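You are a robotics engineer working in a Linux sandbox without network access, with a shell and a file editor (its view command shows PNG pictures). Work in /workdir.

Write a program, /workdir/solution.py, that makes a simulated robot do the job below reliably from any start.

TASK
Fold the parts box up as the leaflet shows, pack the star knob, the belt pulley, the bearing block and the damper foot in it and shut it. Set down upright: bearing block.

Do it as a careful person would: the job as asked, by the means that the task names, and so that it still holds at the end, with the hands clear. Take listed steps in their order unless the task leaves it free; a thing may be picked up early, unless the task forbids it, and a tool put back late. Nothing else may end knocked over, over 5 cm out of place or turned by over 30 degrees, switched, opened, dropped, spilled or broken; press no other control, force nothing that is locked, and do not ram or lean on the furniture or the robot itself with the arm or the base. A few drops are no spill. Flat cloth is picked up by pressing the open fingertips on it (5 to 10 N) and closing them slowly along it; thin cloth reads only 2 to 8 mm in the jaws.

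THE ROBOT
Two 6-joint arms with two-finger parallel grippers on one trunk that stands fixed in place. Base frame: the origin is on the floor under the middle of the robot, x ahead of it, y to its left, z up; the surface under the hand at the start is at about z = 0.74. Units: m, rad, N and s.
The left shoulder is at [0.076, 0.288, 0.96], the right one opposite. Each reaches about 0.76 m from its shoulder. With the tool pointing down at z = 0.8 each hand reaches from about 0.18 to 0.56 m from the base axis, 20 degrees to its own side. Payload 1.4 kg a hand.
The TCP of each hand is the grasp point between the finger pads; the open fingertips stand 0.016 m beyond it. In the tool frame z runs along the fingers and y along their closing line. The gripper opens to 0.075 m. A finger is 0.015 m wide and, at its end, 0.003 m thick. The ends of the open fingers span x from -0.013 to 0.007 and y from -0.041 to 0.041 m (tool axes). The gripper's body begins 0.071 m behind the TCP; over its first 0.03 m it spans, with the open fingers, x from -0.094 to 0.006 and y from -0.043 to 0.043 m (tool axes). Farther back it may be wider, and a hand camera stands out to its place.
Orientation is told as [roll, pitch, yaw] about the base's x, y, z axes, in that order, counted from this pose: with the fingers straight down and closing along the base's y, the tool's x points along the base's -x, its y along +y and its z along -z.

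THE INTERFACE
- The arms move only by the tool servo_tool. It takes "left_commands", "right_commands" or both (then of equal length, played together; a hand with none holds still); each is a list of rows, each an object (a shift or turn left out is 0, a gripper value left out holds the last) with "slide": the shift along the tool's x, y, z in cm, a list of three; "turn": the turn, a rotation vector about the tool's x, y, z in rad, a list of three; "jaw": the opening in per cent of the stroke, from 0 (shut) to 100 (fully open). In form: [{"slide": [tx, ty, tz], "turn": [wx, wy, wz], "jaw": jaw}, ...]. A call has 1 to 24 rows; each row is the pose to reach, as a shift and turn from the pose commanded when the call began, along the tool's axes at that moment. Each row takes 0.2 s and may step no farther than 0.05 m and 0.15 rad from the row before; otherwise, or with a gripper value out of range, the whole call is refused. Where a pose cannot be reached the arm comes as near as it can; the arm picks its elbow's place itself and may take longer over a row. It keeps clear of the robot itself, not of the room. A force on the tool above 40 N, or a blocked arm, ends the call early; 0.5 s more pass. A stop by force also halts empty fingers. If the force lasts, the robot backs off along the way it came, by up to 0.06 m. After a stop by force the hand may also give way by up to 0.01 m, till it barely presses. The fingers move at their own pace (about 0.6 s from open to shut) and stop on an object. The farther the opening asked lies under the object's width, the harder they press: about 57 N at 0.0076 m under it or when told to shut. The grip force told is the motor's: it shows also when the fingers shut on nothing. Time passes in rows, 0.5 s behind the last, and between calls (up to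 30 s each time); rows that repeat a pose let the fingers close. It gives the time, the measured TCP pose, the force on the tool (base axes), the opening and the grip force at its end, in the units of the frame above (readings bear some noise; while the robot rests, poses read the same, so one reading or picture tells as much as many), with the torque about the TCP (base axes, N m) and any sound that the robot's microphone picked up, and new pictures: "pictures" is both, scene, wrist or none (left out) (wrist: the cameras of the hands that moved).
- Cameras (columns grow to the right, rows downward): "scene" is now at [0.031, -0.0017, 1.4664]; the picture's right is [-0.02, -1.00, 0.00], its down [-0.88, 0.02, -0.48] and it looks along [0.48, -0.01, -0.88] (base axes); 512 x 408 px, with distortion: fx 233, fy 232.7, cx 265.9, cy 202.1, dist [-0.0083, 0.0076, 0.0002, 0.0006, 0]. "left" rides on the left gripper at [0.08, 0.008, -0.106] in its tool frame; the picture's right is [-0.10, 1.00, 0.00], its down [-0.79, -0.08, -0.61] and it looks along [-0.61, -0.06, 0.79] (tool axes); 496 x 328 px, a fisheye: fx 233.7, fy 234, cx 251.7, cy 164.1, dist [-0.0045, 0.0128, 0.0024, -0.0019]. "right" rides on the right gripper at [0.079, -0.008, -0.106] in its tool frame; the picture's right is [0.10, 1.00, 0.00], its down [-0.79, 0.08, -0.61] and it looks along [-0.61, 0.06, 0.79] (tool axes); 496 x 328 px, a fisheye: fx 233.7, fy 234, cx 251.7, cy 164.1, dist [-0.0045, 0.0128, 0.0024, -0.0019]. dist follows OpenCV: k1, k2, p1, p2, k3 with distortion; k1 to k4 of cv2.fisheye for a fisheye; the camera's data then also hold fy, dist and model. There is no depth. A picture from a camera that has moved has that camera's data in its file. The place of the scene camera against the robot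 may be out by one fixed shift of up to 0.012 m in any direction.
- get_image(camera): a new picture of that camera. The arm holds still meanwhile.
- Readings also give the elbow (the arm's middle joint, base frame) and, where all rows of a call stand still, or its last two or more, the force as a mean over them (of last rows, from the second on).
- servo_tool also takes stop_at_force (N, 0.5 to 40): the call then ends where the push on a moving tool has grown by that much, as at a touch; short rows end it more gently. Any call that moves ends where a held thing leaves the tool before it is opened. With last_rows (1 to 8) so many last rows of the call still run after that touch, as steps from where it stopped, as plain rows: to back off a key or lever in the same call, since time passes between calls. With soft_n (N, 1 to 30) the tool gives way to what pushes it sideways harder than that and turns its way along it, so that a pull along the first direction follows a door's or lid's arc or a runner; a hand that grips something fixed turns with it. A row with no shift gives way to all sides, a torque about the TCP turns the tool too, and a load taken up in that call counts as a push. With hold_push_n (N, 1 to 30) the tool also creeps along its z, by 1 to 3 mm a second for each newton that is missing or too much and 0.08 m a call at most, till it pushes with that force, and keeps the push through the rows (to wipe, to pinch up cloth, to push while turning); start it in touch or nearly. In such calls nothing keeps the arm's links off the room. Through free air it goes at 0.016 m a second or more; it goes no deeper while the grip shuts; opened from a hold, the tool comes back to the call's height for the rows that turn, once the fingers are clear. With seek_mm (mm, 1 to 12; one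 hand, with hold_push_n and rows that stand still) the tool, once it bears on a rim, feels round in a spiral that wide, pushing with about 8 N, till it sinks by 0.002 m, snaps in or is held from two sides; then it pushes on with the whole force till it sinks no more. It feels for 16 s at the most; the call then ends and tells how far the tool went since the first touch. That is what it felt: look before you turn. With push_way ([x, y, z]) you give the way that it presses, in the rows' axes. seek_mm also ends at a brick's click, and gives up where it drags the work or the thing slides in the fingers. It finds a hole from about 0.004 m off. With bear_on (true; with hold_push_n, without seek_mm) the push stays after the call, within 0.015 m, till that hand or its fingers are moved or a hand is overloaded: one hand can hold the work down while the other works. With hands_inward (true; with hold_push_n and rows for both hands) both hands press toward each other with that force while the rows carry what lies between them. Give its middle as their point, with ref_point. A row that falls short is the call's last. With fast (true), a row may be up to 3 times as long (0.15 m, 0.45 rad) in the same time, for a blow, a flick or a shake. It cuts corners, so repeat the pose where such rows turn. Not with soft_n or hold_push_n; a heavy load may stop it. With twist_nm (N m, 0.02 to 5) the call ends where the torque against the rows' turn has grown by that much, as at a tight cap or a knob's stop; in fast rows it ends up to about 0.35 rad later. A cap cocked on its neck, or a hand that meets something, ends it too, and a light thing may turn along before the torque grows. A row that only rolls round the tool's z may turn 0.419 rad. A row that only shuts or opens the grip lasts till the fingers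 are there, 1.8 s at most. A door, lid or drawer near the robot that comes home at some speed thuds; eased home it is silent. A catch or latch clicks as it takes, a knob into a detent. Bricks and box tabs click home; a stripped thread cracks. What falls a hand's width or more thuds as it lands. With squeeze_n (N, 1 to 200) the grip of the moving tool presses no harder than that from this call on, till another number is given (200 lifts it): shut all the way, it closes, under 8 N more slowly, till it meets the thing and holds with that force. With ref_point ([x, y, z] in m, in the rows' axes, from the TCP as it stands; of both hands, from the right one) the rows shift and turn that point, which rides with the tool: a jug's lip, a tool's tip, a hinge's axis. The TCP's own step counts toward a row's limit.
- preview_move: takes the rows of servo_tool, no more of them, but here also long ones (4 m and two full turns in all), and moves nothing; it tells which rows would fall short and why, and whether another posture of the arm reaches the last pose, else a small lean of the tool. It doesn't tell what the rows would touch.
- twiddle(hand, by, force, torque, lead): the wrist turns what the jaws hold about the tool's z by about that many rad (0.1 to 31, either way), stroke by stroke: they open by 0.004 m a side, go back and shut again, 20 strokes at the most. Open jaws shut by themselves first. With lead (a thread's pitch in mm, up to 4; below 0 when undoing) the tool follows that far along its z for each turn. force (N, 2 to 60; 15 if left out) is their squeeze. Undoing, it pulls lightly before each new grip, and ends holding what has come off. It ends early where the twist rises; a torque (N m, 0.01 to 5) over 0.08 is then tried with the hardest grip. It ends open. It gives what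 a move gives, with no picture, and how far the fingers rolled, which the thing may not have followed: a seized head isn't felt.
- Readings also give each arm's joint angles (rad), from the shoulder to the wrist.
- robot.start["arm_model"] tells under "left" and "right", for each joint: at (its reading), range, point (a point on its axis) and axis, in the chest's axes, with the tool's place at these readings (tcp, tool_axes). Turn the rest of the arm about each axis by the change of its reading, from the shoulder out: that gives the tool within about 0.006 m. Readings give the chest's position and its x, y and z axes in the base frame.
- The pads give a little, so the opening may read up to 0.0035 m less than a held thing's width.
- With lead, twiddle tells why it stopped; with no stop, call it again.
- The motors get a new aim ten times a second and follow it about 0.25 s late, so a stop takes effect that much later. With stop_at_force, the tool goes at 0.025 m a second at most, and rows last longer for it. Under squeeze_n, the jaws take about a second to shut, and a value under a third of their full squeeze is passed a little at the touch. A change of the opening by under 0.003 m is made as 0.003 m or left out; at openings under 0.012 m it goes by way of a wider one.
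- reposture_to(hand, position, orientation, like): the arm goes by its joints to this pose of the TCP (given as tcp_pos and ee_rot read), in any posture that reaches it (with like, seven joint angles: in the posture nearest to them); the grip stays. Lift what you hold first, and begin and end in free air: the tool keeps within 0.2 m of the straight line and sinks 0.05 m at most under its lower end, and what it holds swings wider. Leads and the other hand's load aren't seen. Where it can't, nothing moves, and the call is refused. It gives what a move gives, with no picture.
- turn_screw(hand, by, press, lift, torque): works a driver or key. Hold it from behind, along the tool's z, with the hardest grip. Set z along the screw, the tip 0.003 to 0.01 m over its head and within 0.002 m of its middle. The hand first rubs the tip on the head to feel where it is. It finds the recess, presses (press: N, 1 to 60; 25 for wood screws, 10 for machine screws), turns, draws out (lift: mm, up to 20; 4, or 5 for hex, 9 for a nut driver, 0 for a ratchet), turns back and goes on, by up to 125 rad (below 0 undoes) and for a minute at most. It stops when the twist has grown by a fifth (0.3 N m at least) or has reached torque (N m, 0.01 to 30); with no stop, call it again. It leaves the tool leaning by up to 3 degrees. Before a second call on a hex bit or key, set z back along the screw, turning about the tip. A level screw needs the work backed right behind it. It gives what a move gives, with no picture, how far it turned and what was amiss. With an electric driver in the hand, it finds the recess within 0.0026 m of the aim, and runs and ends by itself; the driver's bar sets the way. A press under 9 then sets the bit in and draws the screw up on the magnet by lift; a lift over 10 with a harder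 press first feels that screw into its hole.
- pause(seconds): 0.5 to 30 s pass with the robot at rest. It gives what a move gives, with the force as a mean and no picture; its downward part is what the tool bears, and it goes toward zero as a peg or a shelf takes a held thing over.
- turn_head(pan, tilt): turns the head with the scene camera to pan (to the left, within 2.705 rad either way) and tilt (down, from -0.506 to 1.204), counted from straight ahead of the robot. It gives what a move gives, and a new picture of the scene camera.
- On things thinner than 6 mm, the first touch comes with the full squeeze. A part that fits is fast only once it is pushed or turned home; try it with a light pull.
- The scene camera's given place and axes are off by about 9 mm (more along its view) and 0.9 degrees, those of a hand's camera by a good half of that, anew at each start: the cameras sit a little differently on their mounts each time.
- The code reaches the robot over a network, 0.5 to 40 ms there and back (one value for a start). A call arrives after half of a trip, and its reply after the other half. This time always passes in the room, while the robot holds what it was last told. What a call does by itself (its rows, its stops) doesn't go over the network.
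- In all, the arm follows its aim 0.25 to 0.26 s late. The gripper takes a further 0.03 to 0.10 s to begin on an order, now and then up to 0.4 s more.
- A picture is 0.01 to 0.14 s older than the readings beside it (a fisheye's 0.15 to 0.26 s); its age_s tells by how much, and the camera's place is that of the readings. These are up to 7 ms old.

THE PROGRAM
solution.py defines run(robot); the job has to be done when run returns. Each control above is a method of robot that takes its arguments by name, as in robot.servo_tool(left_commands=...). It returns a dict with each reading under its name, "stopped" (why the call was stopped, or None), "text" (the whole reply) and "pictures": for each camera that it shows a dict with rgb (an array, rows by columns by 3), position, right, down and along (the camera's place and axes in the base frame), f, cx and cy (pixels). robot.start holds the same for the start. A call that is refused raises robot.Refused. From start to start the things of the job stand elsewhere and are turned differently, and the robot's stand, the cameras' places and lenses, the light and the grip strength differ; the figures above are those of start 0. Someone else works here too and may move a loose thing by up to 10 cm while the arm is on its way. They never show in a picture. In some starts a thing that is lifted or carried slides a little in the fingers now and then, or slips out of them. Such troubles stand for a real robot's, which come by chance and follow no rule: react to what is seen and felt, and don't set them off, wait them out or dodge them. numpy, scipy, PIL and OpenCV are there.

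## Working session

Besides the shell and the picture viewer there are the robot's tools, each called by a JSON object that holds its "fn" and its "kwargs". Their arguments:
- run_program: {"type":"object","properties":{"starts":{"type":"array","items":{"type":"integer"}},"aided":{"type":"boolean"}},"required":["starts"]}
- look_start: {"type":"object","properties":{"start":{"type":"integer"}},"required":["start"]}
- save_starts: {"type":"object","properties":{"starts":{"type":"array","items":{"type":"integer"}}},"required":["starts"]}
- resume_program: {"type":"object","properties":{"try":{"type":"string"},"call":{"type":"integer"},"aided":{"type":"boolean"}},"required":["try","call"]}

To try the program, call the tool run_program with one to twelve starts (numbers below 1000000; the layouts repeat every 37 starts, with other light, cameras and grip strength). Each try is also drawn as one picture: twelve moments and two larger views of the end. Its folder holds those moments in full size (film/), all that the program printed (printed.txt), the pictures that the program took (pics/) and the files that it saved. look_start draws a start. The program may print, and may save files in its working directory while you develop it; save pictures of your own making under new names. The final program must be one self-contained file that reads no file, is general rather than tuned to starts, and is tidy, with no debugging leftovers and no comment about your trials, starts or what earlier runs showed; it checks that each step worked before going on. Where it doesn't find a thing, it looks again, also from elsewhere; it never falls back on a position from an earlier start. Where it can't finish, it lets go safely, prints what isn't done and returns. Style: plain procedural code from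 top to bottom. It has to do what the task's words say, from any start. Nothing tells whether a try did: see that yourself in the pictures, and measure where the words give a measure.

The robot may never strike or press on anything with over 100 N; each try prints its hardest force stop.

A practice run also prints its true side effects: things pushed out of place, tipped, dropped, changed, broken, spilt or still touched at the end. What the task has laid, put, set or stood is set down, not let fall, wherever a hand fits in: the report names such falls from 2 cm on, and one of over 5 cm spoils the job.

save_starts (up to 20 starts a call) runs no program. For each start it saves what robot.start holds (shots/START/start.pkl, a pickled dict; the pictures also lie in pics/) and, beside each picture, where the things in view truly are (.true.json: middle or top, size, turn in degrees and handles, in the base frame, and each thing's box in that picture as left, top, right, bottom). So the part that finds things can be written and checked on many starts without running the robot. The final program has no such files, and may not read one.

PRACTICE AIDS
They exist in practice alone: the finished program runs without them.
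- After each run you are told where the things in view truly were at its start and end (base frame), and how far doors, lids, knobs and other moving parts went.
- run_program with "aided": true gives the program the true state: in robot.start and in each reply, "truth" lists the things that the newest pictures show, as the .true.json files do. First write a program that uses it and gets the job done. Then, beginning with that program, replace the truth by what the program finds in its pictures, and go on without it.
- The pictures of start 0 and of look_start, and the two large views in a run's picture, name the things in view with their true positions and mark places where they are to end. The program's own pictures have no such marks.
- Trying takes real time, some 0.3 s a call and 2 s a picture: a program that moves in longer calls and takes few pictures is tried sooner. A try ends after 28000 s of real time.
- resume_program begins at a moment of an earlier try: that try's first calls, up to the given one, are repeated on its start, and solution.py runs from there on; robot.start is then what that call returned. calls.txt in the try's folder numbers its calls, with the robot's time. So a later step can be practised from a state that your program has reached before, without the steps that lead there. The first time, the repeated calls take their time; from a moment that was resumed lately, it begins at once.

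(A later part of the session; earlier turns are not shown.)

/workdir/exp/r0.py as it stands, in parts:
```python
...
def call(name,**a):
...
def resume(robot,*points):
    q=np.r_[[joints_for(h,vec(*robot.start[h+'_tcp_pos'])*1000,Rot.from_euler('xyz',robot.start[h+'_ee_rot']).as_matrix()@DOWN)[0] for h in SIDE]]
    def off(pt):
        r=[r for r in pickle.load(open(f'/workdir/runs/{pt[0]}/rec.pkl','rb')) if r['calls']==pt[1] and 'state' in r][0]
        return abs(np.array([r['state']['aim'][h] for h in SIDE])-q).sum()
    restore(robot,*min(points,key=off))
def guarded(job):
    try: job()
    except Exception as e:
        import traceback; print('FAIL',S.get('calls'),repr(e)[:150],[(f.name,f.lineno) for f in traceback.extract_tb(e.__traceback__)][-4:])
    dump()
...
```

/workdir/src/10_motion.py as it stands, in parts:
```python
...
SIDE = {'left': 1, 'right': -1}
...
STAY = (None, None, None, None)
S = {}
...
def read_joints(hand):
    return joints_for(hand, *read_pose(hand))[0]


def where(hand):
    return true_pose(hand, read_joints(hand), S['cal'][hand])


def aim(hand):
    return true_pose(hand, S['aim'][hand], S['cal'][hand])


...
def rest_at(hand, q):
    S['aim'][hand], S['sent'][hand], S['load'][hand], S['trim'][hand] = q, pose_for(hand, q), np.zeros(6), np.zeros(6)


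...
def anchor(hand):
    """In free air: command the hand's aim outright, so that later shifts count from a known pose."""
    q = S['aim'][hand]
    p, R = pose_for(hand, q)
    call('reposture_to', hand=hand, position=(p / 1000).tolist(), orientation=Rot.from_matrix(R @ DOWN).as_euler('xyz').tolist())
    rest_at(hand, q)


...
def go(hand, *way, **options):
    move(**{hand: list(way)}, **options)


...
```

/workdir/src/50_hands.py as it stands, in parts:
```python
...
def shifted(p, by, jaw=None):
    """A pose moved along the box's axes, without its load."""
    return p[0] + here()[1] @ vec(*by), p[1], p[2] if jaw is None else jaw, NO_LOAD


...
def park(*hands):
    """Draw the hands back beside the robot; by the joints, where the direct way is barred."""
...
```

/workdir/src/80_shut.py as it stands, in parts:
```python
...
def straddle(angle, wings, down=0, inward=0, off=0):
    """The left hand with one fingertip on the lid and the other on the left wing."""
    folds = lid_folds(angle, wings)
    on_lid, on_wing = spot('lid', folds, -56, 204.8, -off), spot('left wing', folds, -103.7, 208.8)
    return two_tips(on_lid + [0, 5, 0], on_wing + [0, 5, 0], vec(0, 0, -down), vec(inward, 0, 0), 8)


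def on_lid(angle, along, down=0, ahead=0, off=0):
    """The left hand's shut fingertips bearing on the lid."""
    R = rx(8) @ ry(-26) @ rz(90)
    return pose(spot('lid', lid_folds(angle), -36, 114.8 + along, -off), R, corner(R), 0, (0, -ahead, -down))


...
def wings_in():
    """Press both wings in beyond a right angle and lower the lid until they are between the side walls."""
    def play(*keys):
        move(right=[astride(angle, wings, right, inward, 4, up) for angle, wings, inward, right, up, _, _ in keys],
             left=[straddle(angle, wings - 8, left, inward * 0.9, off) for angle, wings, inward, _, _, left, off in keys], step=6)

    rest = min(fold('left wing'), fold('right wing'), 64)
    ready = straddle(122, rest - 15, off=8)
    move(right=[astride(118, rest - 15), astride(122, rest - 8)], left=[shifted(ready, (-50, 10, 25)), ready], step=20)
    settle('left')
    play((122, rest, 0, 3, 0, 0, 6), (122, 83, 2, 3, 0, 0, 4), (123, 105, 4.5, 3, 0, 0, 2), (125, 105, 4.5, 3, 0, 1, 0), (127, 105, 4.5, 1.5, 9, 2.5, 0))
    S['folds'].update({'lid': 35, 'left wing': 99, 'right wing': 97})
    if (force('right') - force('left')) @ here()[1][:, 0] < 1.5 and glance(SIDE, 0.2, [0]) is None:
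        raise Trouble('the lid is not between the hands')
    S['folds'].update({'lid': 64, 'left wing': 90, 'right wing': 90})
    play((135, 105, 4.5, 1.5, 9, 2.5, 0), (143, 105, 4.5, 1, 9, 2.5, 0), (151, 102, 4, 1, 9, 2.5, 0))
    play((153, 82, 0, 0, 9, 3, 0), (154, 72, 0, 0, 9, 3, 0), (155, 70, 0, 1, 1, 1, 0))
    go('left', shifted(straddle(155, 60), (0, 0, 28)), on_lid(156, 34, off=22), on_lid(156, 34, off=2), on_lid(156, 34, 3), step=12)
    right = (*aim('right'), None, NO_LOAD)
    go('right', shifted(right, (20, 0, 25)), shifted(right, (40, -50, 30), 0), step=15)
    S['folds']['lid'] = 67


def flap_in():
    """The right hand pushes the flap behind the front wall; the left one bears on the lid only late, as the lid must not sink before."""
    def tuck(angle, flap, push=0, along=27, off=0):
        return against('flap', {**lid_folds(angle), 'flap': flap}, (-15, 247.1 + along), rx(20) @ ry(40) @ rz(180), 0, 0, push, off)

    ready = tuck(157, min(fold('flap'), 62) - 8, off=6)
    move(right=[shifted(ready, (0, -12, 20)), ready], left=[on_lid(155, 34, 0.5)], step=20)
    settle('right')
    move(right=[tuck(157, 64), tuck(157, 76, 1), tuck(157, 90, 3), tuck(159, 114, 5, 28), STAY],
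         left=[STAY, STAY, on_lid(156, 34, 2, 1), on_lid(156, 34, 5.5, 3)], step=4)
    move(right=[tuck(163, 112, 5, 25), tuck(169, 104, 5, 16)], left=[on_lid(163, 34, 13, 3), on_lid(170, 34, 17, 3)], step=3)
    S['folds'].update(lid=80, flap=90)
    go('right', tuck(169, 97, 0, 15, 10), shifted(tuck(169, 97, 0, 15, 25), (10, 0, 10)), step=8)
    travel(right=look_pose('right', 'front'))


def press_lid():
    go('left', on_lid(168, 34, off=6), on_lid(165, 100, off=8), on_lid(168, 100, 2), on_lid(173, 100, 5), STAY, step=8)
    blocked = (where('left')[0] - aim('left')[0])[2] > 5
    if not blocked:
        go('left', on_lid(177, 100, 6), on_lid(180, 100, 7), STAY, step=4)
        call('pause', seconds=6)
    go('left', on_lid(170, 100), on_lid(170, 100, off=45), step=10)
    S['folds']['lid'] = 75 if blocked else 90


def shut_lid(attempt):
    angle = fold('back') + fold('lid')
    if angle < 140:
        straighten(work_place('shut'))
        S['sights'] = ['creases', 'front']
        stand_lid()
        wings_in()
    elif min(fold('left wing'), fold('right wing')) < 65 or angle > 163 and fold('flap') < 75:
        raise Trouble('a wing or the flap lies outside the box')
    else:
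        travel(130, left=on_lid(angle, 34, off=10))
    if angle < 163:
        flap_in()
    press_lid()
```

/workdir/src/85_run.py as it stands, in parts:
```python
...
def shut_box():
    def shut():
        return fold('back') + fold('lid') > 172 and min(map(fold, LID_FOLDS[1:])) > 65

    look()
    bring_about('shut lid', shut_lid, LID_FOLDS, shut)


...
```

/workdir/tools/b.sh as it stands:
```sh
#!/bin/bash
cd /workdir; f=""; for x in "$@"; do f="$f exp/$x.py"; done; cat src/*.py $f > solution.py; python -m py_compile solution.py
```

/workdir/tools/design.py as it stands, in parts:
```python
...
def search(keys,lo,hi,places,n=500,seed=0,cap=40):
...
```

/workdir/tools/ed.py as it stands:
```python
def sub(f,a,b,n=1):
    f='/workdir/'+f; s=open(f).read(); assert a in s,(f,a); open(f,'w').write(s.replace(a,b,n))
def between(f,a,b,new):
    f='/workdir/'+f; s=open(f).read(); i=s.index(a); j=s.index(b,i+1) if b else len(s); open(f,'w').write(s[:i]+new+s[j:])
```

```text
truly, at the end (base frame, m): parts box inside top [0.382, 0.077, 0.743], turned -86.0 degrees; folded blue t-shirt middle [0.405, 0.545, 0.771], turned -89.0 degrees; blue t-shirt middle [0.438, -0.399, 0.777], its own corners (two of the hem, then the upper outer ends) [[0.414, -0.428, 0.745], [0.425, -0.369, 0.745], [0.408, -0.31, 0.745], [0.484, -0.445, 0.745]], the middle of its top edge [0.452, -0.372, 0.804], 19% lying open; folded blue t-shirt middle [0.415, 0.55, 0.75], turned -91.0 degrees; shirt basket middle [0.43, -0.39, 0.77], turned -90.0 degrees; parts box left side middle [0.374, 0.163, 0.763], turned to 90.5 degrees (shut 90.0, open 0.0); order tray middle [0.359, -0.162, 0.747], turned -88.0 degrees; parts box left lid wing middle [0.379, 0.16, 0.767], turned to 87.6 degrees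 (shut 90.0, open 0.0); parts box wall top middle [0.311, 0.073, 0.785], turned to 89.3 degrees (shut 90.0, open 0.0)
truly, parts that move: parts box left side turns from 90 (shut) to 0 (open) degrees: 0 at the start, 0 to 147.8 on the way, 90.5 at the end; parts box left front ear turns from 90 (shut) to 0 (open) degrees: -0 at the start, -33.3 to 143.8 on the way, 89.6 at the end; parts box left back ear turns from 90 (shut) to 0 (open) degrees: 0 at the start, -33.3 to 148.5 on the way, 89.4 at the end; parts box front wall turns from 90 (shut) to 0 (open) degrees: -0 at the start, -0 to 90.8 on the way, 89.3 at the end; parts box wall top turns from 90 (shut) to 0 (open) degrees: -0 at the start, -0 to 97.7 on the way, 89.3 at the end; parts box inner wall turns from 90 (shut) to 0 (open) degrees: 0 at the start, 0 to 108.9 on the way, 89.8 at the end; parts box back wall turns from 90 (shut) to 0 (open) degrees: -0 at the start, -0.9 to 90.6 on the way, 87.1 at the end; parts box left lid wing turns from 90 (shut) to 0 (open) degrees: 0 at the start, 0 to 110.8 on the way, 87.6 at the end
drag [-5 34 13]; miss l 0; miss l 1; miss l 2; miss l 3; drag [-13  20  18]; drag [-7 11  3]; err [ 0.5 -5.4 -0.6] edge 217 taken -93
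96:; 107:RS13; 118:LS11; 128:LS87 LBE-15 LFE-15; 138:RS87 RBE-16 RFE-16; 149:RS78 RFE85; 160:LS77(72) LFE84; 175:RS87 LS87 FW22; 196:RFE90 LFE90 FW89 IW88 WT91; 211:LBE87; 226:RBE85; 273:BW38 LW59 RW61 FL63; packing: the belt pulley has moved
289:; 312:bel r-20 [ 1 -3] ; 332:dam r36 [ 1 -3] ; 352:sta r0 [-2  2] ; 375:bea r28 [-1  0] ; 379:; 391:; 423:BW89 LID94 LW88 RW88 FL85(97); The box is folded, packed and shut.

start 150: the program ran to its end; ended at 936 s after 403 calls; force stops 0; side effects: none; picture: runs/131_start150/film.png
truly, at the start (base frame, m): parts box middle [0.272, 0.135, 0.741], turned -120.0 degrees; star knob middle [0.222, -0.07, 0.756], turned -103.0 degrees; parts box inside top [0.274, 0.134, 0.743], turned -120.0 degrees; belt pulley middle [0.206, -0.14, 0.755], turned -103.0 degrees; bearing block middle [0.318, -0.092, 0.758], turned -13.0 degrees; damper foot middle [0.302, -0.162, 0.756], turned -103.0 degrees; order tray middle [0.263, -0.116, 0.747], turned -103.0 degrees; parts box back wall middle [0.353, 0.088, 0.741], turned to -0.0 degrees (shut 90.0, open 0.0); parts box right lid wing middle [0.381, -0.043, 0.741], turned to 0.0 degrees (shut 90.0, open 0.0); parts box left side middle [0.327, 0.228, 0.741], turned to 0.0 degrees (shut 90.0, open 0.0); parts box right back ear middle [0.297, -0.005, 0.741], turned to 0.0 degrees (shut 90.0, open 0.0); parts box right side middle [0.217, 0.042, 0.741], turned to 0.0 degrees (shut 90.0, open 0.0); parts box left back ear middle [0.407, 0.181, 0.741], turned to 0.0 degrees (shut 90.0, open 0.0); parts box front wall middle [0.192, 0.182, 0.741], turned to -0.0 degrees (shut 90.0, open 0.0); parts box lid middle [0.428, 0.043, 0.741], turned to 0.0 degrees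 (shut 90.0, open 0.0); parts box wall top middle [0.17, 0.195, 0.741], turned to -0.0 degrees (shut 90.0, open 0.0)
truly, at the end (base frame, m): parts box inside top [0.378, 0.086, 0.743], turned -85.0 degrees; blue t-shirt middle [0.338, -0.399, 0.777], its own corners (two of the hem, then the upper outer ends) [[0.314, -0.428, 0.745], [0.325, -0.369, 0.745], [0.308, -0.31, 0.745], [0.384, -0.445, 0.745]], the middle of its top edge [0.352, -0.372, 0.804], 19% lying open; folded blue t-shirt middle [0.305, 0.545, 0.771], turned -89.0 degrees; shirt basket middle [0.33, -0.39, 0.77], turned -90.0 degrees; folded blue t-shirt middle [0.315, 0.549, 0.75], turned -91.0 degrees; box leaflet middle [0.571, 0.467, 0.873], turned -92.0 degrees; parts box left side middle [0.369, 0.172, 0.763], turned to 90.2 degrees (shut 90.0, open 0.0); parts box left lid wing middle [0.372, 0.168, 0.766], turned to 87.5 degrees (shut 90.0, open 0.0); order tray middle [0.263, -0.116, 0.747], turned -103.0 degrees; parts box wall top middle [0.308, 0.08, 0.785], turned to 88.6 degrees (shut 90.0, open 0.0)
truly, parts that move: parts box back wall turns from 90 (shut) to 0 (open) degrees: -0 at the start, -0.9 to 90.6 on the way, 90.4 at the end; parts box right lid wing turns from 90 (shut) to 0 (open) degrees: 0 at the start, -0.7 to 113.7 on the way, 87.5 at the end; parts box left side turns from 90 (shut) to 0 (open) degrees: 0 at the start, 0 to 146.6 on the way, 90.2 at the end; parts box right back ear turns from 90 (shut) to 0 (open) degrees: 0 at the start, -39 to 145.8 on the way, 89.8 at the end; parts box right side turns from 90 (shut) to 0 (open) degrees: 0 at the start, 0 to 149.1 on the way, 90.1 at the end; parts box left back ear turns from 90 (shut) to 0 (open) degrees: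 0 at the start, -27.9 to 151.2 on the way, 89.8 at the end; parts box front wall turns from 90 (shut) to 0 (open) degrees: -0 at the start, -0 to 90.7 on the way, 89.3 at the end; parts box lid turns from 90 (shut) to 0 (open) degrees: 0 at the start, -0.1 to 91.4 on the way, 91.4 at the end
miss r 2; miss l 0; miss l 1; miss l 2; drag [-62  12 -13]; drag [-14   2  -1]; miss l 5; err [ 6.5 -9.1 -1.8] edge 200 taken -30
73:; 84:RS13; 95:LS12; 104:LS18; 114:LS86 LBE-13 LFE-13; 124:RS87 RBE-18 RFE-18; 135:RS80 RFE86; 146:LS78 LFE86; 161:RS88 LS86 FW22; 179:FW89 IW88 WT91 E[ 1 -4  0]; 194:LS91 LBE89; 210:RBE86; 257:BW39 LW59 RW63 FL66; 282:bel r-20 [ 1 -2] ; 306:sta l-20 [-1  2] ; 330:dam r28 [-2 -1] ; 354:bea r36 [-2 -5] ; 358:; 370:; 402:RBE93 BW90 LID91 LW88 RW88(93) FL89; The box is folded, packed and shut.
```

```bash
cd /workdir; awk '$1>=344 && $1<=376' runs/131_start142/trace.txt | cut -c1-190; echo; awk '$1>=347 && $1<=372' runs/131_start141/trace.txt | cut -c1-190
```

```text
344 snap<views_from:10 L[-75,-21,168] e-2,3,0 F0,2,-0 g75 R[75,-21,168] e1,0,-2 F-2,3,-0 g74     
345 travel<stand_lid:15 L[-59,-68,71] e0,0,-0 F0,-1,0 g26 R[116,178,25] e1,-2,-0 F0,-2,1 g0     
346 settle<stand_lid:16 L[-59,-68,71] e1,0,-0 F-1,-2,0 g26     
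347 stand_lid:17 L[-37,-68,32] e0,1,-1 F-1,-1,2 g26     
348 jaws<stand_lid:18 L[-37,-68,32] e0,2,-1 F-1,-1,3 g9     
349 stand_lid:21 L[-37,-68,32] e0,1,-2 F-1,0,3 g9 R[66,178,25] e1,-2,-1 F2,-4,2 g0     
350 settle<stand_lid:22 R[66,178,25] e0,0,-2 F0,-1,0 g0     
351 stand_lid:25 R[75,35,138] e1,3,-0 F0,4,0 g60 RBE90 LID21 box d-2,3,2 t2   
352 settle<stand_lid:26 R[75,35,138] e0,0,-0 F0,4,0 g60  box d-2,3,2 t1   
353 stand_lid:27 R[75,9,144] e0,-1,-1 F-2,4,2 g60 LID24 FL72 RW65 box d-2,3,2   
354 jaws<stand_lid:28 L[-37,-68,32] e1,2,-1 F-1,0,0 g26  box d-2,3,2   
355 stand_lid:29 L[-160,-75,80] e0,1,0 F0,-3,1 g0 BW91 box d-2,3,2   
356 wings_in:8 L[-77,26,121] e0,0,-3 F0,4,-0 g49 R[73,1,138] e0,-3,-1 F-1,3,1 g63 LID30 LW62 box d-2,3,2   
357 settle<wings_in:9 L[-77,26,121] e-1,1,-1 F1,2,-0 g49  box d-2,3,2   
358 wings_in:10 L[-68,13,112] e0,4,3 F-2,3,1 g33 R[64,-8,135] e0,-3,-3 F2,0,1 g58 LID34 FL64 LW100 RW102 box d1,3,2   
359 wings_in:15 L[-69,-9,80] e1,3,3 F-2,1,5 g33 R[64,-36,96] e-1,-4,-0 F3,1,-0 g58 LID57 RW105 box d1,2,1   
360 wings_in:16 L[-75,-10,76] e0,3,3 F-1,1,0 g43 R[70,-39,85] e-3,-3,4 F2,-3,1 g60 LID60 LW88 RW88 box d-3,-6,3   
361 wings_in:17 L[-36,47,61] e-1,0,1 F0,-1,1 g0  box d-3,-6,3   
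362 wings_in:19 R[110,-89,115] e0,-1,1 F0,-1,-0 g11  box d-3,-6,3   
363 flap_in:6 L[-36,47,61] e0,1,1 F1,-2,0 g0 R[-15,-79,93] e-1,-3,-1 F1,-1,1 g0  box d-3,-6,3   
364 settle<flap_in:7 R[-15,-79,93] e-1,-1,-1 F1,-2,1 g0  box d-3,-6,3   
365 flap_in:8 L[-36,47,61] e1,0,0 F-2,-1,4 g0 R[-15,-57,64] e0,7,4 F2,-3,1 g0 FL111 box d-3,-3,3   
366 flap_in:10 L[-36,44,53] e0,-1,1 F-3,3,20 g0 R[-15,-63,54] e1,4,-0 F0,-2,-2 g0 LID68 FL103 box d-3,-3,3   
367 flap_in:12 R[-5,-90,67] e1,0,-0 F-2,1,-1 g0 LBE90 LID80 FL63 box d-3,-3,3   
368 travel<flap_in:13 R[68,-86,151] e0,1,0 F-2,1,0 g75 FL61 box d-3,-3,3   
369 press_lid:1 L[-36,-22,59] e-2,-1,-1 F0,0,5 g0 LID82 FL56 box d-4,-5,3   
370 press_lid:4 L[-36,-22,47] e-2,-2,3 F-4,0,11 g0 LID87 FL23 box d-4,-5,3   
371 press_lid:5 FL16 box d-4,-5,3   
372 press_lid:6 L[-36,-13,109] e0,1,4 F0,0,-2 g0 FL31 box d-4,-5,3   
373 travel<views_from:4 L[-114,-33,97] e0,0,3 F0,-3,1 g74 R[114,-33,97] e1,0,-1 F0,-1,1 g75  box d-4,-5,3   
374 snap<views_from:10 L[-114,-33,97] e0,0,3 F2,-2,1 g74 R[114,-33,97] e1,0,-1 F0,0,1 g75  box d-4,-5,3   
375 travel<views_from:4 L[-68,-86,151] e-1,-1,4 F-1,2,0 g74 R[68,-86,151] e2,-1,1 F-1,1,-2 g75  box d-4,-5,3   
376 snap<views_from:10 L[-68,-86,151] e-1,-1,4 F0,2,1 g74 R[68,-86,151] e2,-1,1 F-1,1,-1 g75  box d-4,-5,3   

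347 snap<views_from:10 L[-75,-21,168] e1,0,0 F0,2,-0 g75 R[85,-41,158] e-3,2,1 F1,-1,-0 g75  box d-3,-1,0   
348 travel<stand_lid:15 L[-59,-68,71] e-1,-1,-0 F1,0,1 g26 R[116,177,24] e-1,2,0 F0,0,1 g0  box d-1,-2,-0   
349 settle<stand_lid:16 L[-59,-68,71] e0,-1,-1 F0,-2,-0 g26  box d-1,-2,-0   
350 stand_lid:17 L[-37,-68,32] e1,-1,0 F-1,0,1 g26  box d-1,-2,-0   
351 jaws<stand_lid:18 L[-37,-68,32] e1,-1,-1 F0,0,-1 g9  box d-1,-3,1   
352 stand_lid:21 L[-37,-68,32] e0,-1,-1 F0,0,0 g9 R[66,177,24] e-2,-1,1 F1,0,0 g0  box d-1,-3,1   
353 settle<stand_lid:22 R[66,177,24] e1,-3,-7 F-3,4,-1 g0  box d-1,-3,1   
354 stand_lid:25 R[75,35,138] e0,2,-4 F-4,6,-0 g59 RBE90 LID20 RW64 box d-2,-2,1 t1   
355 settle<stand_lid:26 R[75,35,138] e0,2,-1 F-2,3,-1 g59  box d-2,-2,1 t1   
356 stand_lid:27 R[75,9,144] e0,0,-0 F-1,0,2 g60 LBE90 IW90 LID23 FL72 box d-2,-2,1   
357 jaws<stand_lid:28 L[-37,-68,32] e0,-2,-2 F0,-1,-0 g26  box d-2,-2,1   
358 stand_lid:29 L[-160,-75,80] e0,2,-1 F0,0,1 g0 BW91 box d-2,-2,1   
359 wings_in:8 L[-77,26,122] e-2,2,1 F0,3,-1 g49 R[73,1,138] e2,-3,-1 F-1,4,2 g63 LID30 box d-4,-2,1   
360 settle<wings_in:9 L[-77,26,122] e0,1,-0 F-1,5,-0 g49 FL70 box d-5,-2,1   
361 wings_in:10 L[-68,13,112] e0,1,-2 F-3,0,2 g33 R[64,-8,135] e1,-3,-4 F2,0,-1 g58 LID37 FL65 LW96 RW104 box d2,1,3   
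362 wings_in:15 L[-69,-9,80] e4,0,-1 F-2,-1,2 g34 R[64,-36,96] e4,-4,-4 F2,2,0 g58 LID60 RW103 box d3,0,3   
363 wings_in:16 L[-75,-10,76] e5,2,1 F-1,2,1 g43 R[70,-39,85] e0,-2,-1 F1,-1,-0 g59 LID62 LW87 RW87 box d1,-2,3   
364 wings_in:17 L[-36,47,61] e2,-1,0 F-1,-4,6 g0 LID64 box d1,-2,3   
365 wings_in:19 R[110,-89,115] e0,-2,2 F2,-1,0 g6  box d1,-2,3   
366 flap_in:6 L[-36,47,61] e3,-1,-0 F0,-3,3 g0 R[-15,-79,93] e0,-2,-1 F2,-1,0 g0  box d1,-2,3   
367 settle<flap_in:7 R[-15,-79,93] e-1,-1,-0 F4,-2,-0 g0  box d1,-2,3   
368 flap_in:8 L[-36,47,61] e3,-3,-3 F0,2,5 g0 R[-15,-57,64] e-1,4,2 F3,-5,1 g0 LID69 FL114 box d1,-2,3   
369 flap_in:10 L[-36,44,53] e2,-3,-5 F-2,3,14 g0 R[-15,-63,54] e4,3,-3 F-1,-4,0 g0 LID83 FL102 box d1,-2,3   
370 flap_in:12 R[-5,-90,67] e0,0,-1 F-3,3,-1 g0 WT89 LID92 FL88 box d1,-4,3   
371 travel<flap_in:13 R[68,-86,151] e-1,0,3 F-2,1,0 g75  box d1,-4,3   
372 press_lid:1 L[-36,-22,59] e0,-3,-4 F0,0,1 g0  box d1,-4,3   
```

```bash
cd /workdir && grep -n "PANELS" -A22 src/20_vision.py | sed -n 1,40p; cat > tools/q6.py <<'E'
import glob,re,sys
lo=int(sys.argv[1])
for f in sorted(glob.glob('/workdir/runs/*/trace.txt')):
    n=f.split('/')[3]
    if int(n[:3])<lo: continue
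    st={}; out=[]
    for l in open(f):
        for k,v in re.findall(r' (LID|FL|BW)(-?\d+)',l): st[k]=int(v)
        m=re.match(r'\d+ (wings_in:1[56]|flap_in:(8|10|12)) ',l)
        if m:
            d=re.search(r'box d(\S+)',l); R=re.search(r'R\[\S+ e(\S+) F(\S+)',l); L=re.search(r'L\[\S+ e(\S+) F(\S+)',l)
            s='%d/%d'%(st.get('BW',0)+st.get('LID',0),st.get('FL',0))
            if m[1]=='wings_in:16': s+=' Re%s d%s |'%(R[1].split(',')[2],d[1] if d else 0)
            if m[1]=='flap_in:8': s+=' Re%s |'%(R[1])
            if m[1]=='flap_in:10': s+=' LF%s Le%s |'%(L[2].split(',')[2],L[1].split(',')[2])
            out.append(s)
    if out: print(n,*out)
E
python tools/q6.py 124
```

```text
31:PANELS = make_panels()
32-UP = vec(0, 0, 1)
33-
34-
35-def frames(folds):
36-    """Per panel the turn and shift that take points of the flat blank to their folded place."""
37-    out = {}
38:    for name, (parent, at, way, _) in PANELS.items():
39-        R, t = out.get(parent, (np.eye(3), np.zeros(3)))
40-        own, pivot = turn(np.cross(vec(*way, 0), UP) * np.radians(folds.get(name, 0))), vec(*at, 1.5)
41-        out[name] = R @ own, t + R @ (pivot - own @ pivot)
42-    return out
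43-
44-
45-def make_marks():
46-    """Short pieces of the dark lines on the blank: (panel, kind, middle, direction, half length)."""
47-    lines = []
48:    for name, (parent, at, way, outline) in PANELS.items():
49:        hinges = [(vec(*p[1]), vec(*p[2])) for p in PANELS.values() if p[0] == name]
50-        if parent:
51-            a, b = vec(*outline[0], 3), vec(*outline[-1], 3)
52-            lines.append((name, 'twin' if name in ('rim', 'inner') else 'crease', a + unit(b - a) * 6, b - unit(b - a) * 6))
53-            for a, b in zip(np.array(outline[:-1]), np.array(outline[1:])):
54-                if norm(b - a) > 12 and not any(abs((a - h) @ w) + abs((b - h) @ w) < 0.1 for h, w in hinges):
55-                    lines.append((name, 'edge', vec(*a, 1.5), vec(*b, 1.5)))
56-    for s in (1, -1):
57-        lines.append(('floor', 'slot', vec(33 * s, -64.6, 2.2), vec(64 * s, -64.6, 2.2)))
58-    marks = []
59-    for name, kind, a, b in lines:
60-        n = max(1, round(norm(b - a) / 16))
61-        marks += [(name, kind, a + (b - a) * (i + 0.5) / n, unit(b - a), norm(b - a) / n / 2) for i in range(n)]
62-    return [np.array(column) for column in zip(*marks)]
63-
64-
65-MARKS = make_marks()
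66:OWNER = np.array([list(PANELS).index(name) for name in MARKS[0]])
67-
68-
69-def hidden(points, eye, placed):
70-    """Which points lie behind some panel, seen from the eye."""
124_start112 145/56 145/56 Re1 d1,0,3 | 164/98 Re-1,0,1 | 175/89 LF12 Le-6 | 183/89
124_start115 149/64 153/64 Re1 d-1,0,2 | 165/105 Re-1,3,1 | 183/88 LF8 Le-9 | 183/88
124_start116 147/66 153/66 Re1 d-2,-1,2 | 153/111 Re1,6,3 | 170/109 LF16 Le-2 | 175/95
124_start117 151/64 153/64 Re-0 d-3,-2,2 | 162/112 Re0,3,2 | 176/94 LF11 Le-6 | 183/88
124_start118 151/64 153/64 Re1 d0,0,2 | 162/112 Re0,4,1 | 177/91 LF11 Le-6 | 182/89
124_start119 151/64 154/64 Re-0 d-2,-3,2 | 164/113 Re0,1,1 | 173/98 LF18 Le-6 | 183/89
127_start112 160/61 Re0,-1,-1 | 166/70 Re-1,1,1 | 167/70 Re-3,1,5 | 167/70 Re-3,1,5 | 167/70 LF20 Le-2 | 167/70 LF24 Le-2 | 177/33 177/33
128_start112 157/64 Re-1,0,-0 | 157/80 Re-1,0,1 | 161/96 Re-1,0,1 | 163/111 Re-2,3,2 | 166/106 LF13 Le-3 | 175/94 LF14 Le-5 | 183/88 183/88
129_start121 150/65 153/65 Re-0 d0 | 162/113 Re-1,4,2 | 179/92 LF12 Le-6 | 183/88
129_start124 151/65 153/65 Re1 d-1,-1,2 | 161/114 Re0,3,1 | 176/99 LF14 Le-5 | 183/88
129_start125 149/66 152/66 Re1 d0,0,2 | 152/113 Re-1,6,4 | 171/101 LF14 Le-4 | 181/91
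129_start126 149/65 153/65 Re1 d-2,1,3 | 159/114 Re-2,4,3 | 175/94 LF10 Le-6 | 177/94
129_start127 149/59 151/59 Re0 d-1,1,2 | 161/106 Re-1,1,1 | 175/95 LF14 Le-5 | 183/88
129_start128 150/65 153/65 Re1 d-1,2,2 | 155/110 Re-1,5,3 | 174/98 LF15 Le-5 | 183/88
129_start129 149/65 153/65 Re-1 d1,0,2 | 157/109 Re1,5,2 | 175/97 LF12 Le-4 | 181/90
129_start130 149/65 153/65 Re0 d-1,-1,2 | 159/116 Re-1,5,3 | 175/94 LF12 Le-5 | 183/88
130_start131 150/65 154/65 Re0 d0,-1,3 | 162/114 Re2,4,1 | 174/99 LF16 Le-4 | 181/90
130_start132 149/65 152/65 Re2 d-2,0,2 | 152/109 Re0,5,3 | 173/100 LF14 Le-4 | 181/90
130_start133 150/66 153/66 Re-1 d1,1,2 | 161/114 Re0,4,3 | 175/100 LF14 Le-4 | 183/88
130_start134 141/56 143/56 Re-0 d-1,-1,3 | 159/106 Re-2,3,4 | 172/90 LF12 Le-5 | 178/90
130_start135 149/65 152/65 Re2 d-2,-1,4 | 152/111 Re-1,6,3 | 172/106 LF15 Le-4 | 179/92
130_start136 150/65 153/65 Re0 d0 | 159/108 Re0,4,2 | 177/94 LF10 Le-6 | 182/90
130_start137 149/65 153/65 Re0 d-2,-2,3 | 158/117 Re0,6,4 | 173/103 LF12 Le-5 | 179/92
130_start138 150/66 153/66 Re-0 d0,1,2 | 165/109 Re0,3,0 | 183/88 LF9 Le-10 | 183/88
130_start139 149/65 153/65 Re-1 d0 | 160/112 Re-1,5,1 | 173/99 LF16 Le-5 | 183/89
130_start140 148/65 152/65 Re2 d-1,-5,3 | 154/117 Re-1,7,3 | 169/109 LF15 Le-2 | 179/92
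131_start141 151/65 153/65 Re-1 d1,-2,3 | 160/114 Re-1,4,2 | 174/102 LF14 Le-5 | 183/88
131_start142 148/64 151/64 Re4 d-3,-6,3 | 151/111 Re0,7,4 | 159/103 LF20 Le1 | 171/63
131_start143 150/65 152/65 Re1 d0,2,1 | 155/108 Re1,4,2 | 174/99 LF12 Le-5 | 181/90
131_start144 148/65 152/65 Re0 d-1,-2,3 | 154/113 Re0,5,3 | 174/98 LF15 Le-5 | 183/88
131_start145 148/64 152/64 Re2 d-1,-3,2 | 152/113 Re-1,5,4 | 171/104 LF12 Le-3 | 179/92
131_start146 148/65 152/65 Re1 d1,-1,3 | 152/109 Re0,4,3 | 174/100 LF13 Le-5 | 183/88
131_start147 151/65 153/65 Re-0 d-1,0,2 | 159/115 Re-1,5,2 | 174/102 LF14 Le-5 | 183/88
131_start148 150/64 153/64 Re1 d-3,-2,3 | 161/116 Re0,3,1 | 175/104 LF15 Le-6 | 182/89
131_start149 150/64 152/64 Re1 d0,-1,2 | 155/113 Re0,5,2 | 173/101 LF15 Le-4 | 178/93
131_start150 149/64 151/64 Re1 d-2,0,2 | 153/114 Re0,6,3 | 172/102 LF13 Le-4 | 179/92
```

```bash
cd /workdir && cat src/55_look.py; sed -n 95,187p src/54_see.py
```

```text
# ---------------------------------------------------------------- looking

def watching(point, R, distance, opening=75):
    """The pose from which a hand's camera sees a point of the box frame, clear of the fingers."""
    return pose(point, R, vec(80, 0, -106) + vec(-0.38, 0, 0.925) * distance, opening)


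SIGHTS = {'creases': ((25, -10, 5), 44, 270), 'sides': ((15, -5, 20), 22, 285), 'front': ((15, -58, 20), 22, 285),
          'body': ((15, 15, 20), 22, 305), 'lid': ((15, 130, 80), 22, 255)}


def look_pose(hand, sight):
    (x, y, z), out, distance = SIGHTS[sight]
    s, leans = -SIDE[hand], ((0, 0), (-6, 0), (8, 4), (12, 10), (16, 16), (24, 10), (30, 18), (8, -8), (16, -16))
    return easiest(hand, [watching((x * s, y, z), rx(t) @ ry((out + more) * s) @ rz(90), distance) for t, more in leans], lambda p: [p])


def views_from(sight):
    """Pictures of both hands' cameras; a hand that cannot take its place stands aside."""
    poses = {hand: look_pose(hand, sight) for hand in SIDE}
    try:
        travel(**{hand: p if room(hand, [p]) > 0 else aside(hand) for hand, p in poses.items()})
    except Halted:
        let_go()
    if S.pop('adrift', False):
        for hand in SIDE:
            anchor(hand)
    return [mask_fingers(view) for view in snap(*SIDE)]


def look(*doubtful):
    """Measure the box's place and folds; look again, also from elsewhere, where it is not recognised or has moved far."""
    for more in ([], ['body'], ['creases', 'sides']):
        sights = dict.fromkeys(more + (['lid'] if 20 < fold('back') < 70 else []) + S['sights'])
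        fit = recognise([view for sight in sights for view in views_from(sight)], doubtful)
        if fit['share'] > 0.27:
            moved = norm(fit['place'][:2] - S['places'][-1][:2])
            S['places'].append(fit['place'])
            S['folds'], S['measured'] = dict(fit['folds']), dict(fit['folds'])
            if moved < 25 or more:
                return
    raise Trouble('the box was not recognised')


def glance(hands, enough, *searches):
    """Look for the box from where the hands are. Gives its place, or None."""
    views = [mask_fingers(view) for view in snap(*hands)]
    for shifts in searches:
        fit = match_box(views, (), S['folds'], shifts)
        if fit['share'] > enough:
            return fit['place']
        marks = compare(view['pic'], camera_at(view, place), folds, 16, panels)
        columns = np.clip(32.5 + 2 * shifts_of(view, marks, folds, place, np.zeros(6))[:, :3] @ NEARBY.T, 0, 64).astype(int)
        votes = votes + np.take_along_axis(maximum_filter1d(marks[4], 5, axis=1), columns, 1).sum(0)
    return votes.max(), place + NEARBY[votes.argmax()]


def refine(views, fit, loose, reaches, panels=PANELS):
    """Fit the box's place, the loose folds and a small error of each camera to the marks."""
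    x, first = np.r_[fit['place'], [fit['folds'].get(name, 0) for name in loose], np.ravel(fit['errors'])], 3 + len(loose)
    usual, spread = np.r_[x[:first], np.zeros(6 * len(views))], np.r_[20, 20, 8, [5] * len(loose), [1, 1, 1, 0.22, 0.22, 0.22] * len(views)]
    for reach in (*reaches, 1):
        place, folds, errors = x[:3], {**fit['folds'], **dict(zip(loose, x[3:]))}, x[first:].reshape(-1, 6)
        found = [compare(view['pic'], camera_at(view, place, error), folds, reach, panels) for view, error in zip(views, errors)]
        weight, table = [np.concatenate([marks[i] for marks in found]) for i in (3, 4)]
        if reach == 1:
            break
        J = np.vstack([shifts_of(view, marks, folds, place, errors[i], loose) @ np.eye(len(x))[np.r_[0:3, first + 6 * i:first + 6 * i + 6, 3:first]]
                       for i, (view, marks) in enumerate(zip(views, found))])
        j = np.clip((table * np.exp(-np.linspace(-0.7, 0.7, 4 * reach + 1) ** 2)).argmax(1), 1, 4 * reach - 1)
        a, b, c = [table[np.arange(len(j)), j + k] for k in (-1, 0, 1)]
        shift = (j - 2 * reach + np.clip((a - c) / np.minimum(2 * (a - 2 * b + c), -1e-6), -1, 1)) / 2
        sure, step = np.clip(b / 0.4, 0, 1) * np.clip((2 * b - a - c) / 0.015, 0, 1), 0 * x
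        for _ in range(5):
            w = sure / (max(0.7, reach / 3.5) ** 2 + (shift - J @ step) ** 2 / 2)
            step = np.linalg.solve(J.T @ (J * w[:, None]) + np.diag(spread ** -2), J.T @ (w * shift) + (usual - x) / spread ** 2)
        x = x + step
    worth = table.max(1).sum()
    return {'place': place, 'folds': folds, 'errors': errors, 'worth': worth, 'share': worth / (0.6 * weight.sum() + 3)}


def carried_by(name):
    return [name] + [n for child, p in PANELS.items() if p[0] == name for n in carried_by(child)]


def settings(name):
    """The ways in which a fold, and those that go with it, may stand."""
    if name == 'rim':
        return [{'front': a, 'rim': b * k, 'inner': b * (1 - k)} for a in range(0, 96, 5) for b in range(0, 181, 15) for k in (0.25, 0.5)]
    if name == 'back':
        return [{'back': a, 'lid': b} for a in (0, 10, 20, 30, 42, 54, 66, 78, 90) for b in range(0, 94 if a > 70 else 45, 3)]
    return [{name: a} for a in range(-60 if 'ear' in name else 0, 125 if 'ear' in name else 101, 3)]


def scan(views, fit, name):
    """Try all settings of a fold: first by the marks of its own panels, then the best ones by all marks."""
    cams, choices = [camera_at(view, fit['place'], error) for view, error in zip(views, fit['errors'])], settings(name)
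    present = {key: fit['folds'].get(key, 0) for key in choices[0]}

    def worth(choice, panels):
        change = min(max(abs(choice[key] - present[key]) for key in present) / 15, 1)
        return sum(compare(view['pic'], cam, {**fit['folds'], **choice}, 2, panels)[4].max(1).sum() for view, cam in zip(views, cams)) - change

    best = []
    for choice in sorted(choices, key=lambda choice: -worth(choice, carried_by(next(iter(present))))):
        if len(best) < 8 and all(max(abs(choice[key] - other[key]) for key in present) > 5 for other in best):
            best.append(choice)
    return {**fit, 'folds': {**fit['folds'], **max([present] + best, key=lambda choice: worth(choice, PANELS))}}


def match_box(views, doubtful, folds, shifts):
    """Find the box in the views, near its last place or its shifts, and measure the folds; the doubtful ones may stand anyhow."""
    fits = []
    known = set(PANELS) - {n for name in doubtful for key in settings(name)[0] for n in carried_by(key)} if len(shifts) > 1 else PANELS
    for _, place in sorted((vote_place(views, folds, S['places'][-1] + shift, known) for shift in shifts), key=lambda vote: -vote[0])[:3]:
        fit = refine(views, {'place': place, 'folds': folds, 'errors': np.zeros((len(views), 6))}, (), (4,), known)
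        for name in doubtful:
            fit = scan(views, fit, name)
        raised = {n for name in PANELS if name in doubtful or abs(fit['folds'].get(name, 0)) > 4 for n in carried_by(name)}
        fits += [refine(views, fit, sorted(raised - S['fast']), reaches) for reaches in ((5, 3, 2, 2), (2, 2), ())]
    return max(fits, key=lambda fit: fit['worth'])


def recognise(views, doubtful):
    """Match the box as the last step should have left it; failing that, as it was before, and then farther off."""
    fits = []
    for shifts, enough in (([0], 0.33), (FAR_ROUND, 0)):
        for folds in (S['folds'], {**S['measured'], **{name: S['folds'][name] for name in S['fast']}}):
            fits.append(match_box(views, doubtful, folds, shifts))
            if fits[-1]['share'] > 0.45:
                break
        best = max(fits, key=lambda fit: fit['worth'])
        if best['share'] > enough:
            break
    return best


def mask_fingers(view):
    for finger in (-1, 1):
        uv = project(view['pic'], mounted(view['mount'], S['cal'][view['hand']]), finger_points(view['gap'], [finger]))
        hull = cv2.convexHull(np.round(uv).astype(np.int32))
        cv2.fillConvexPoly(view['pic']['free'], hull, 0)
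        cv2.polylines(view['pic']['free'], [hull], True, 0, 3)
    return view
```

```bash
cd /workdir && cat exp/s8.py; sed -n 1,30p src/20_vision.py; for r in 131_start142 130_start140 130_start138 124_start112 124_start115 130_start134 131_start145; do grep -B1 -m1 "travel<stand_lid" runs/$r/trace.txt | head -1 | cut -c1-30; done; sed -n '/^def straighten/,/^def /p' src/*.py
```

```text
def mid_shut(robot,run_,calls):
    restore(robot,run_,calls)
    S['reply']=robot.get_image(camera='scene'); Tr=T()
    place=tb(Tr)+S['err']; place[2]-=3; S['places'].append(place); S['sights']=['creases','front']
    S['folds'].update({'back':90,'lid': 67, 'left wing': 90, 'right wing': 90})
    rest_at('right',read_joints('right')); anchor('right')
    S['sent']['left']=command('left',*on_lid(156,34,3))[:2]
def run(robot):
    def job():
        mid_shut(robot,'124_start112',354); DEV['split']=3
        flap_in(); DEV['split']=24
    guarded(job)


# ---------------------------------------------------------------- the box
# Box frame: origin on the table under the middle of the floor, X to the box's right, Y toward the lid.

def make_panels():
    """name: (parent, point on the hinge, way the panel runs from it, outline starting and ending at the hinge)."""
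    panels = {
        'floor': (None, (0, 0), (0, 1), [(-86.5, -71.6), (86.5, -71.6), (86.5, 71.6), (-86.5, 71.6)]),
        'front': ('floor', (0, -71.6), (0, -1), [(-86.8, -71.6), (-86.8, -114.7), (86.8, -114.7), (86.8, -71.6)]),
        'rim': ('front', (0, -114.7), (0, -1), [(-83, -114.7), (-83, -121.5), (83, -121.5), (83, -114.7)]),
        'inner': ('rim', (0, -121.5), (0, -1), [(-83, -121.5), (-82, -162), (-66, -162), (-64, -165), (-32, -165), (-30, -162),
                                                (30, -162), (32, -165), (64, -165), (66, -162), (82, -162), (83, -121.5)]),
        'back': ('floor', (0, 71.6), (0, 1), [(86.5, 71.6), (86.5, 114.8), (-86.5, 114.8), (-86.5, 71.6)]),
        'lid': ('back', (0, 114.8), (0, 1), [(81.7, 114.8), (81.7, 247.1), (-81.7, 247.1), (-81.7, 114.8)]),
        'flap': ('lid', (0, 247.1), (0, 1), [(77, 247.1), (65.5, 282), (-65.5, 282), (-77, 247.1)]),
    }
    right = {
        'side': ('floor', (86.5, 0), (1, 0), [(86.5, -68.2), (129.5, -68.2), (129.5, 68.2), (86.5, 68.2)]),
        'front ear': ('side', (108, -68.2), (0, -1), [(90.3, -68.2), (90.3, -123.5), (118, -123.5), (127.5, -104), (127.5, -68.2)]),
        'back ear': ('side', (108, 68.2), (0, 1), [(127.5, 68.2), (127.5, 100), (118, 118), (90.3, 118), (90.3, 68.2)]),
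        'wing': ('lid', (81.7, 180), (1, 0), [(81.7, 122), (94, 127), (106, 141), (116.5, 160), (116.5, 226), (81.7, 241)]),
    }
    for word, s in (('right ', 1), ('left ', -1)):
        for name, (parent, at, way, outline) in right.items():
            panels[word + name] = (word + parent if parent == 'side' else parent, (s * at[0], at[1]), (s * way[0], way[1]),
                                   [(s * x, y) for x, y in outline][::s])
    return panels


344 snap<views_from:10 L[-75,-
340 snap<views_from:10 L[-75,-
363 snap<views_from:10 L[-75,-
354 snap<views_from:10 L[-75,-
350 snap<views_from:10 L[-75,-
370 snap<views_from:10 L[-75,-
359 snap<views_from:10 L[-75,-
def straighten(goal):
    """If the box has slid off its work place, take it by the left wall and bring it back."""
    off = S['places'][-1] - goal
    if fold('left side') > 70 and (norm(off[:2]) > 16 or abs(wrap(off[2])) > 7):
        travel(right=aside('right'))
        grip = take_wall('left', 0, 5)
        slide_box('left', grip, goal)
        leave_wall('left', grip)
        look()


def nudge_right_side():
```

```bash
cd /workdir && cp -r src old/src_131 && cat > /tmp/e.py <<'E'
exec(open('/workdir/tools/ed.py').read())
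f='src/80_shut.py'
sub(f,"(154, 72, 0, 0, 9, 3, 0), (155, 70, 0, 1, 1, 1, 0))","(154, 72, 0, 0, 9, 3, 0), (157, 70, 0, 1.5, 1, 1, 0))")
sub(f,"shifted(straddle(155, 60), (0, 0, 28)), on_lid(156, 34, off=22), on_lid(156, 34, off=2), on_lid(156, 34, 3), step=12)","shifted(straddle(155, 60), (0, 0, 28)), on_lid(156, off=22), on_lid(156, off=2), on_lid(156, 2.5), step=12)")
sub(f,"def on_lid(angle, along, down=0, ahead=0, off=0):","def on_lid(angle, down=0, ahead=0, off=0, along=42):")
sub(f,"left=[on_lid(155, 34, 0.5)]","left=[on_lid(155, 0.5)]")
sub(f,"on_lid(156, 34, 2, 1), on_lid(156, 34, 5.5, 3)]","on_lid(156, 1.8, 1), on_lid(156, 5, 3)]")
sub(f,"left=[on_lid(163, 34, 13, 3), on_lid(170, 34, 17, 3)]","left=[on_lid(163, 13, 3), on_lid(170, 18, 3)]")
between(f,"def press_lid():","def shut_lid(",'''def press_lid():
    def near_flap(angle, down=0, off=0):
        return on_lid(angle, down, 0, off, 100)

    go('left', on_lid(168, off=6), near_flap(165, off=8), near_flap(168, 2), near_flap(173, 5), STAY, step=8)
    blocked = (where('left')[0] - aim('left')[0])[2] > 5
    if not blocked:
        go('left', near_flap(177, 6), near_flap(180, 7), STAY, step=4)
        call('pause', seconds=6)
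    go('left', near_flap(170), near_flap(170, off=45), step=10)
    S['folds']['lid'] = 75 if blocked else 90


''')
sub(f,"on_lid(angle, 34, off=10)","on_lid(angle, off=10)")
E
python /tmp/e.py; grep -n "on_lid(" src/*.py | cut -c1-170; cat > exp/s9.py <<'E'
def run(robot):
    def job():
        resume(robot,('131_start142',344),('130_start140',340),('130_start138',363),('124_start112',354),('124_start115',350),('130_start134',370),('131_start145',359))
        for h in SIDE: rest_at(h,read_joints(h)); anchor(h)
        S['sights']=['creases','front']; shut_box(); park(*SIDE)
    guarded(job)
E
tools/b.sh r0 s9
```

```text
src/80_shut.py:25:def on_lid(angle, down=0, ahead=0, off=0, along=42):
src/80_shut.py:80:    go('left', shifted(straddle(155, 60), (0, 0, 28)), on_lid(156, off=22), on_lid(156, off=2), on_lid(156, 2.5), step=12)
src/80_shut.py:92:    move(right=[shifted(ready, (0, -12, 20)), ready], left=[on_lid(155, 0.5)], step=20)
src/80_shut.py:95:         left=[STAY, STAY, on_lid(156, 1.8, 1), on_lid(156, 5, 3)], step=4)
src/80_shut.py:96:    move(right=[tuck(163, 112, 5, 25), tuck(169, 104, 5, 16)], left=[on_lid(163, 13, 3), on_lid(170, 18, 3)], step=3)
src/80_shut.py:104:        return on_lid(angle, down, 0, off, 100)
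src/80_shut.py:106:    go('left', on_lid(168, off=6), near_flap(165, off=8), near_flap(168, 2), near_flap(173, 5), STAY, step=8)
src/80_shut.py:125:        travel(130, left=on_lid(angle, off=10))
```

{"fn": "resume_program", "kwargs": {"try": "131_start142", "call": 344, "aided": true}}

```text
start 142: the program ran to its end; ended at 882 s after 41 calls; force stops 0; side effects: none; picture: runs/132_start142/film.png
truly, at the start (base frame, m): parts box middle [0.378, 0.031, 0.741], turned -76.0 degrees; star knob middle [0.294, -0.174, 0.756], turned -76.0 degrees; parts box inside top [0.38, 0.032, 0.743], turned -76.0 degrees; belt pulley middle [0.312, -0.244, 0.755], turned -76.0 degrees; bearing block middle [0.39, -0.15, 0.758], turned 14.0 degrees; damper foot middle [0.407, -0.22, 0.756], turned -76.0 degrees; parts box front wall middle [0.288, 0.009, 0.741], turned to -0.0 degrees (shut 90.0, open 0.0); parts box wall top middle [0.264, 0.003, 0.741], turned to -0.0 degrees (shut 90.0, open 0.0); parts box inner wall middle [0.24, -0.003, 0.741], turned to 0.0 degrees (shut 90.0, open 0.0); parts box left front ear middle [0.26, 0.113, 0.741], turned to -0.0 degrees (shut 90.0, open 0.0); parts box right front ear middle [0.312, -0.096, 0.741], turned to -0.0 degrees (shut 90.0, open 0.0); parts box left side middle [0.352, 0.136, 0.741], turned to 0.0 degrees (shut 90.0, open 0.0); parts box right side middle [0.404, -0.074, 0.741], turned to 0.0 degrees (shut 90.0, open 0.0); order tray middle [0.352, -0.197, 0.747], turned -76.0 degrees; parts box back wall middle [0.469, 0.054, 0.741], turned to -0.0 degrees (shut 90.0, open 0.0); parts box left back ear middle [0.442, 0.158, 0.741], turned to 0.0 degrees (shut 90.0, open 0.0)
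truly, at the end (base frame, m): parts box inside top [0.377, 0.073, 0.743], turned -88.0 degrees; folded blue t-shirt middle [0.305, 0.495, 0.771], turned -89.0 degrees; blue t-shirt middle [0.338, -0.449, 0.777], its own corners (two of the hem, then the upper outer ends) [[0.314, -0.478, 0.745], [0.325, -0.419, 0.745], [0.308, -0.36, 0.745], [0.384, -0.495, 0.745]], the middle of its top edge [0.352, -0.422, 0.804], 19% lying open; folded blue t-shirt middle [0.315, 0.499, 0.75], turned -91.0 degrees; shirt basket middle [0.33, -0.44, 0.77], turned -90.0 degrees; order tray middle [0.352, -0.197, 0.747], turned -76.0 degrees; box leaflet middle [0.595, 0.452, 0.873], turned -90.0 degrees; parts box left side middle [0.372, 0.159, 0.763], turned to 90.3 degrees (shut 90.0, open 0.0); parts box left lid wing middle [0.375, 0.155, 0.765], turned to 87.6 degrees (shut 90.0, open 0.0); parts box wall top middle [0.307, 0.07, 0.785], turned to 88.5 degrees (shut 90.0, open 0.0)
truly, parts that move: parts box front wall turns from 90 (shut) to 0 (open) degrees: -0 at the start, -0 to 90.7 on the way, 89.3 at the end; parts box wall top turns from 90 (shut) to 0 (open) degrees: -0 at the start, -0 to 97.8 on the way, 88.5 at the end; parts box inner wall turns from 90 (shut) to 0 (open) degrees: 0 at the start, 0 to 108.3 on the way, 90.6 at the end; parts box left front ear turns from 90 (shut) to 0 (open) degrees: -0 at the start, -26.7 to 145.4 on the way, 89.5 at the end; parts box right front ear turns from 90 (shut) to 0 (open) degrees: -0 at the start, -36.6 to 148.6 on the way, 89.6 at the end; parts box left side turns from 90 (shut) to 0 (open) degrees: 0 at the start, 0 to 145.6 on the way, 90.3 at the end; parts box right side turns from 90 (shut) to 0 (open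) degrees: 0 at the start, 0 to 148.6 on the way, 90.6 at the end; parts box back wall turns from 90 (shut) to 0 (open) degrees: -0 at the start, -0.8 to 90.6 on the way, 90.3 at the end
352:; 384:RBE92 LBE95 BW91 LID92 LW88 RW88 FL92;
```

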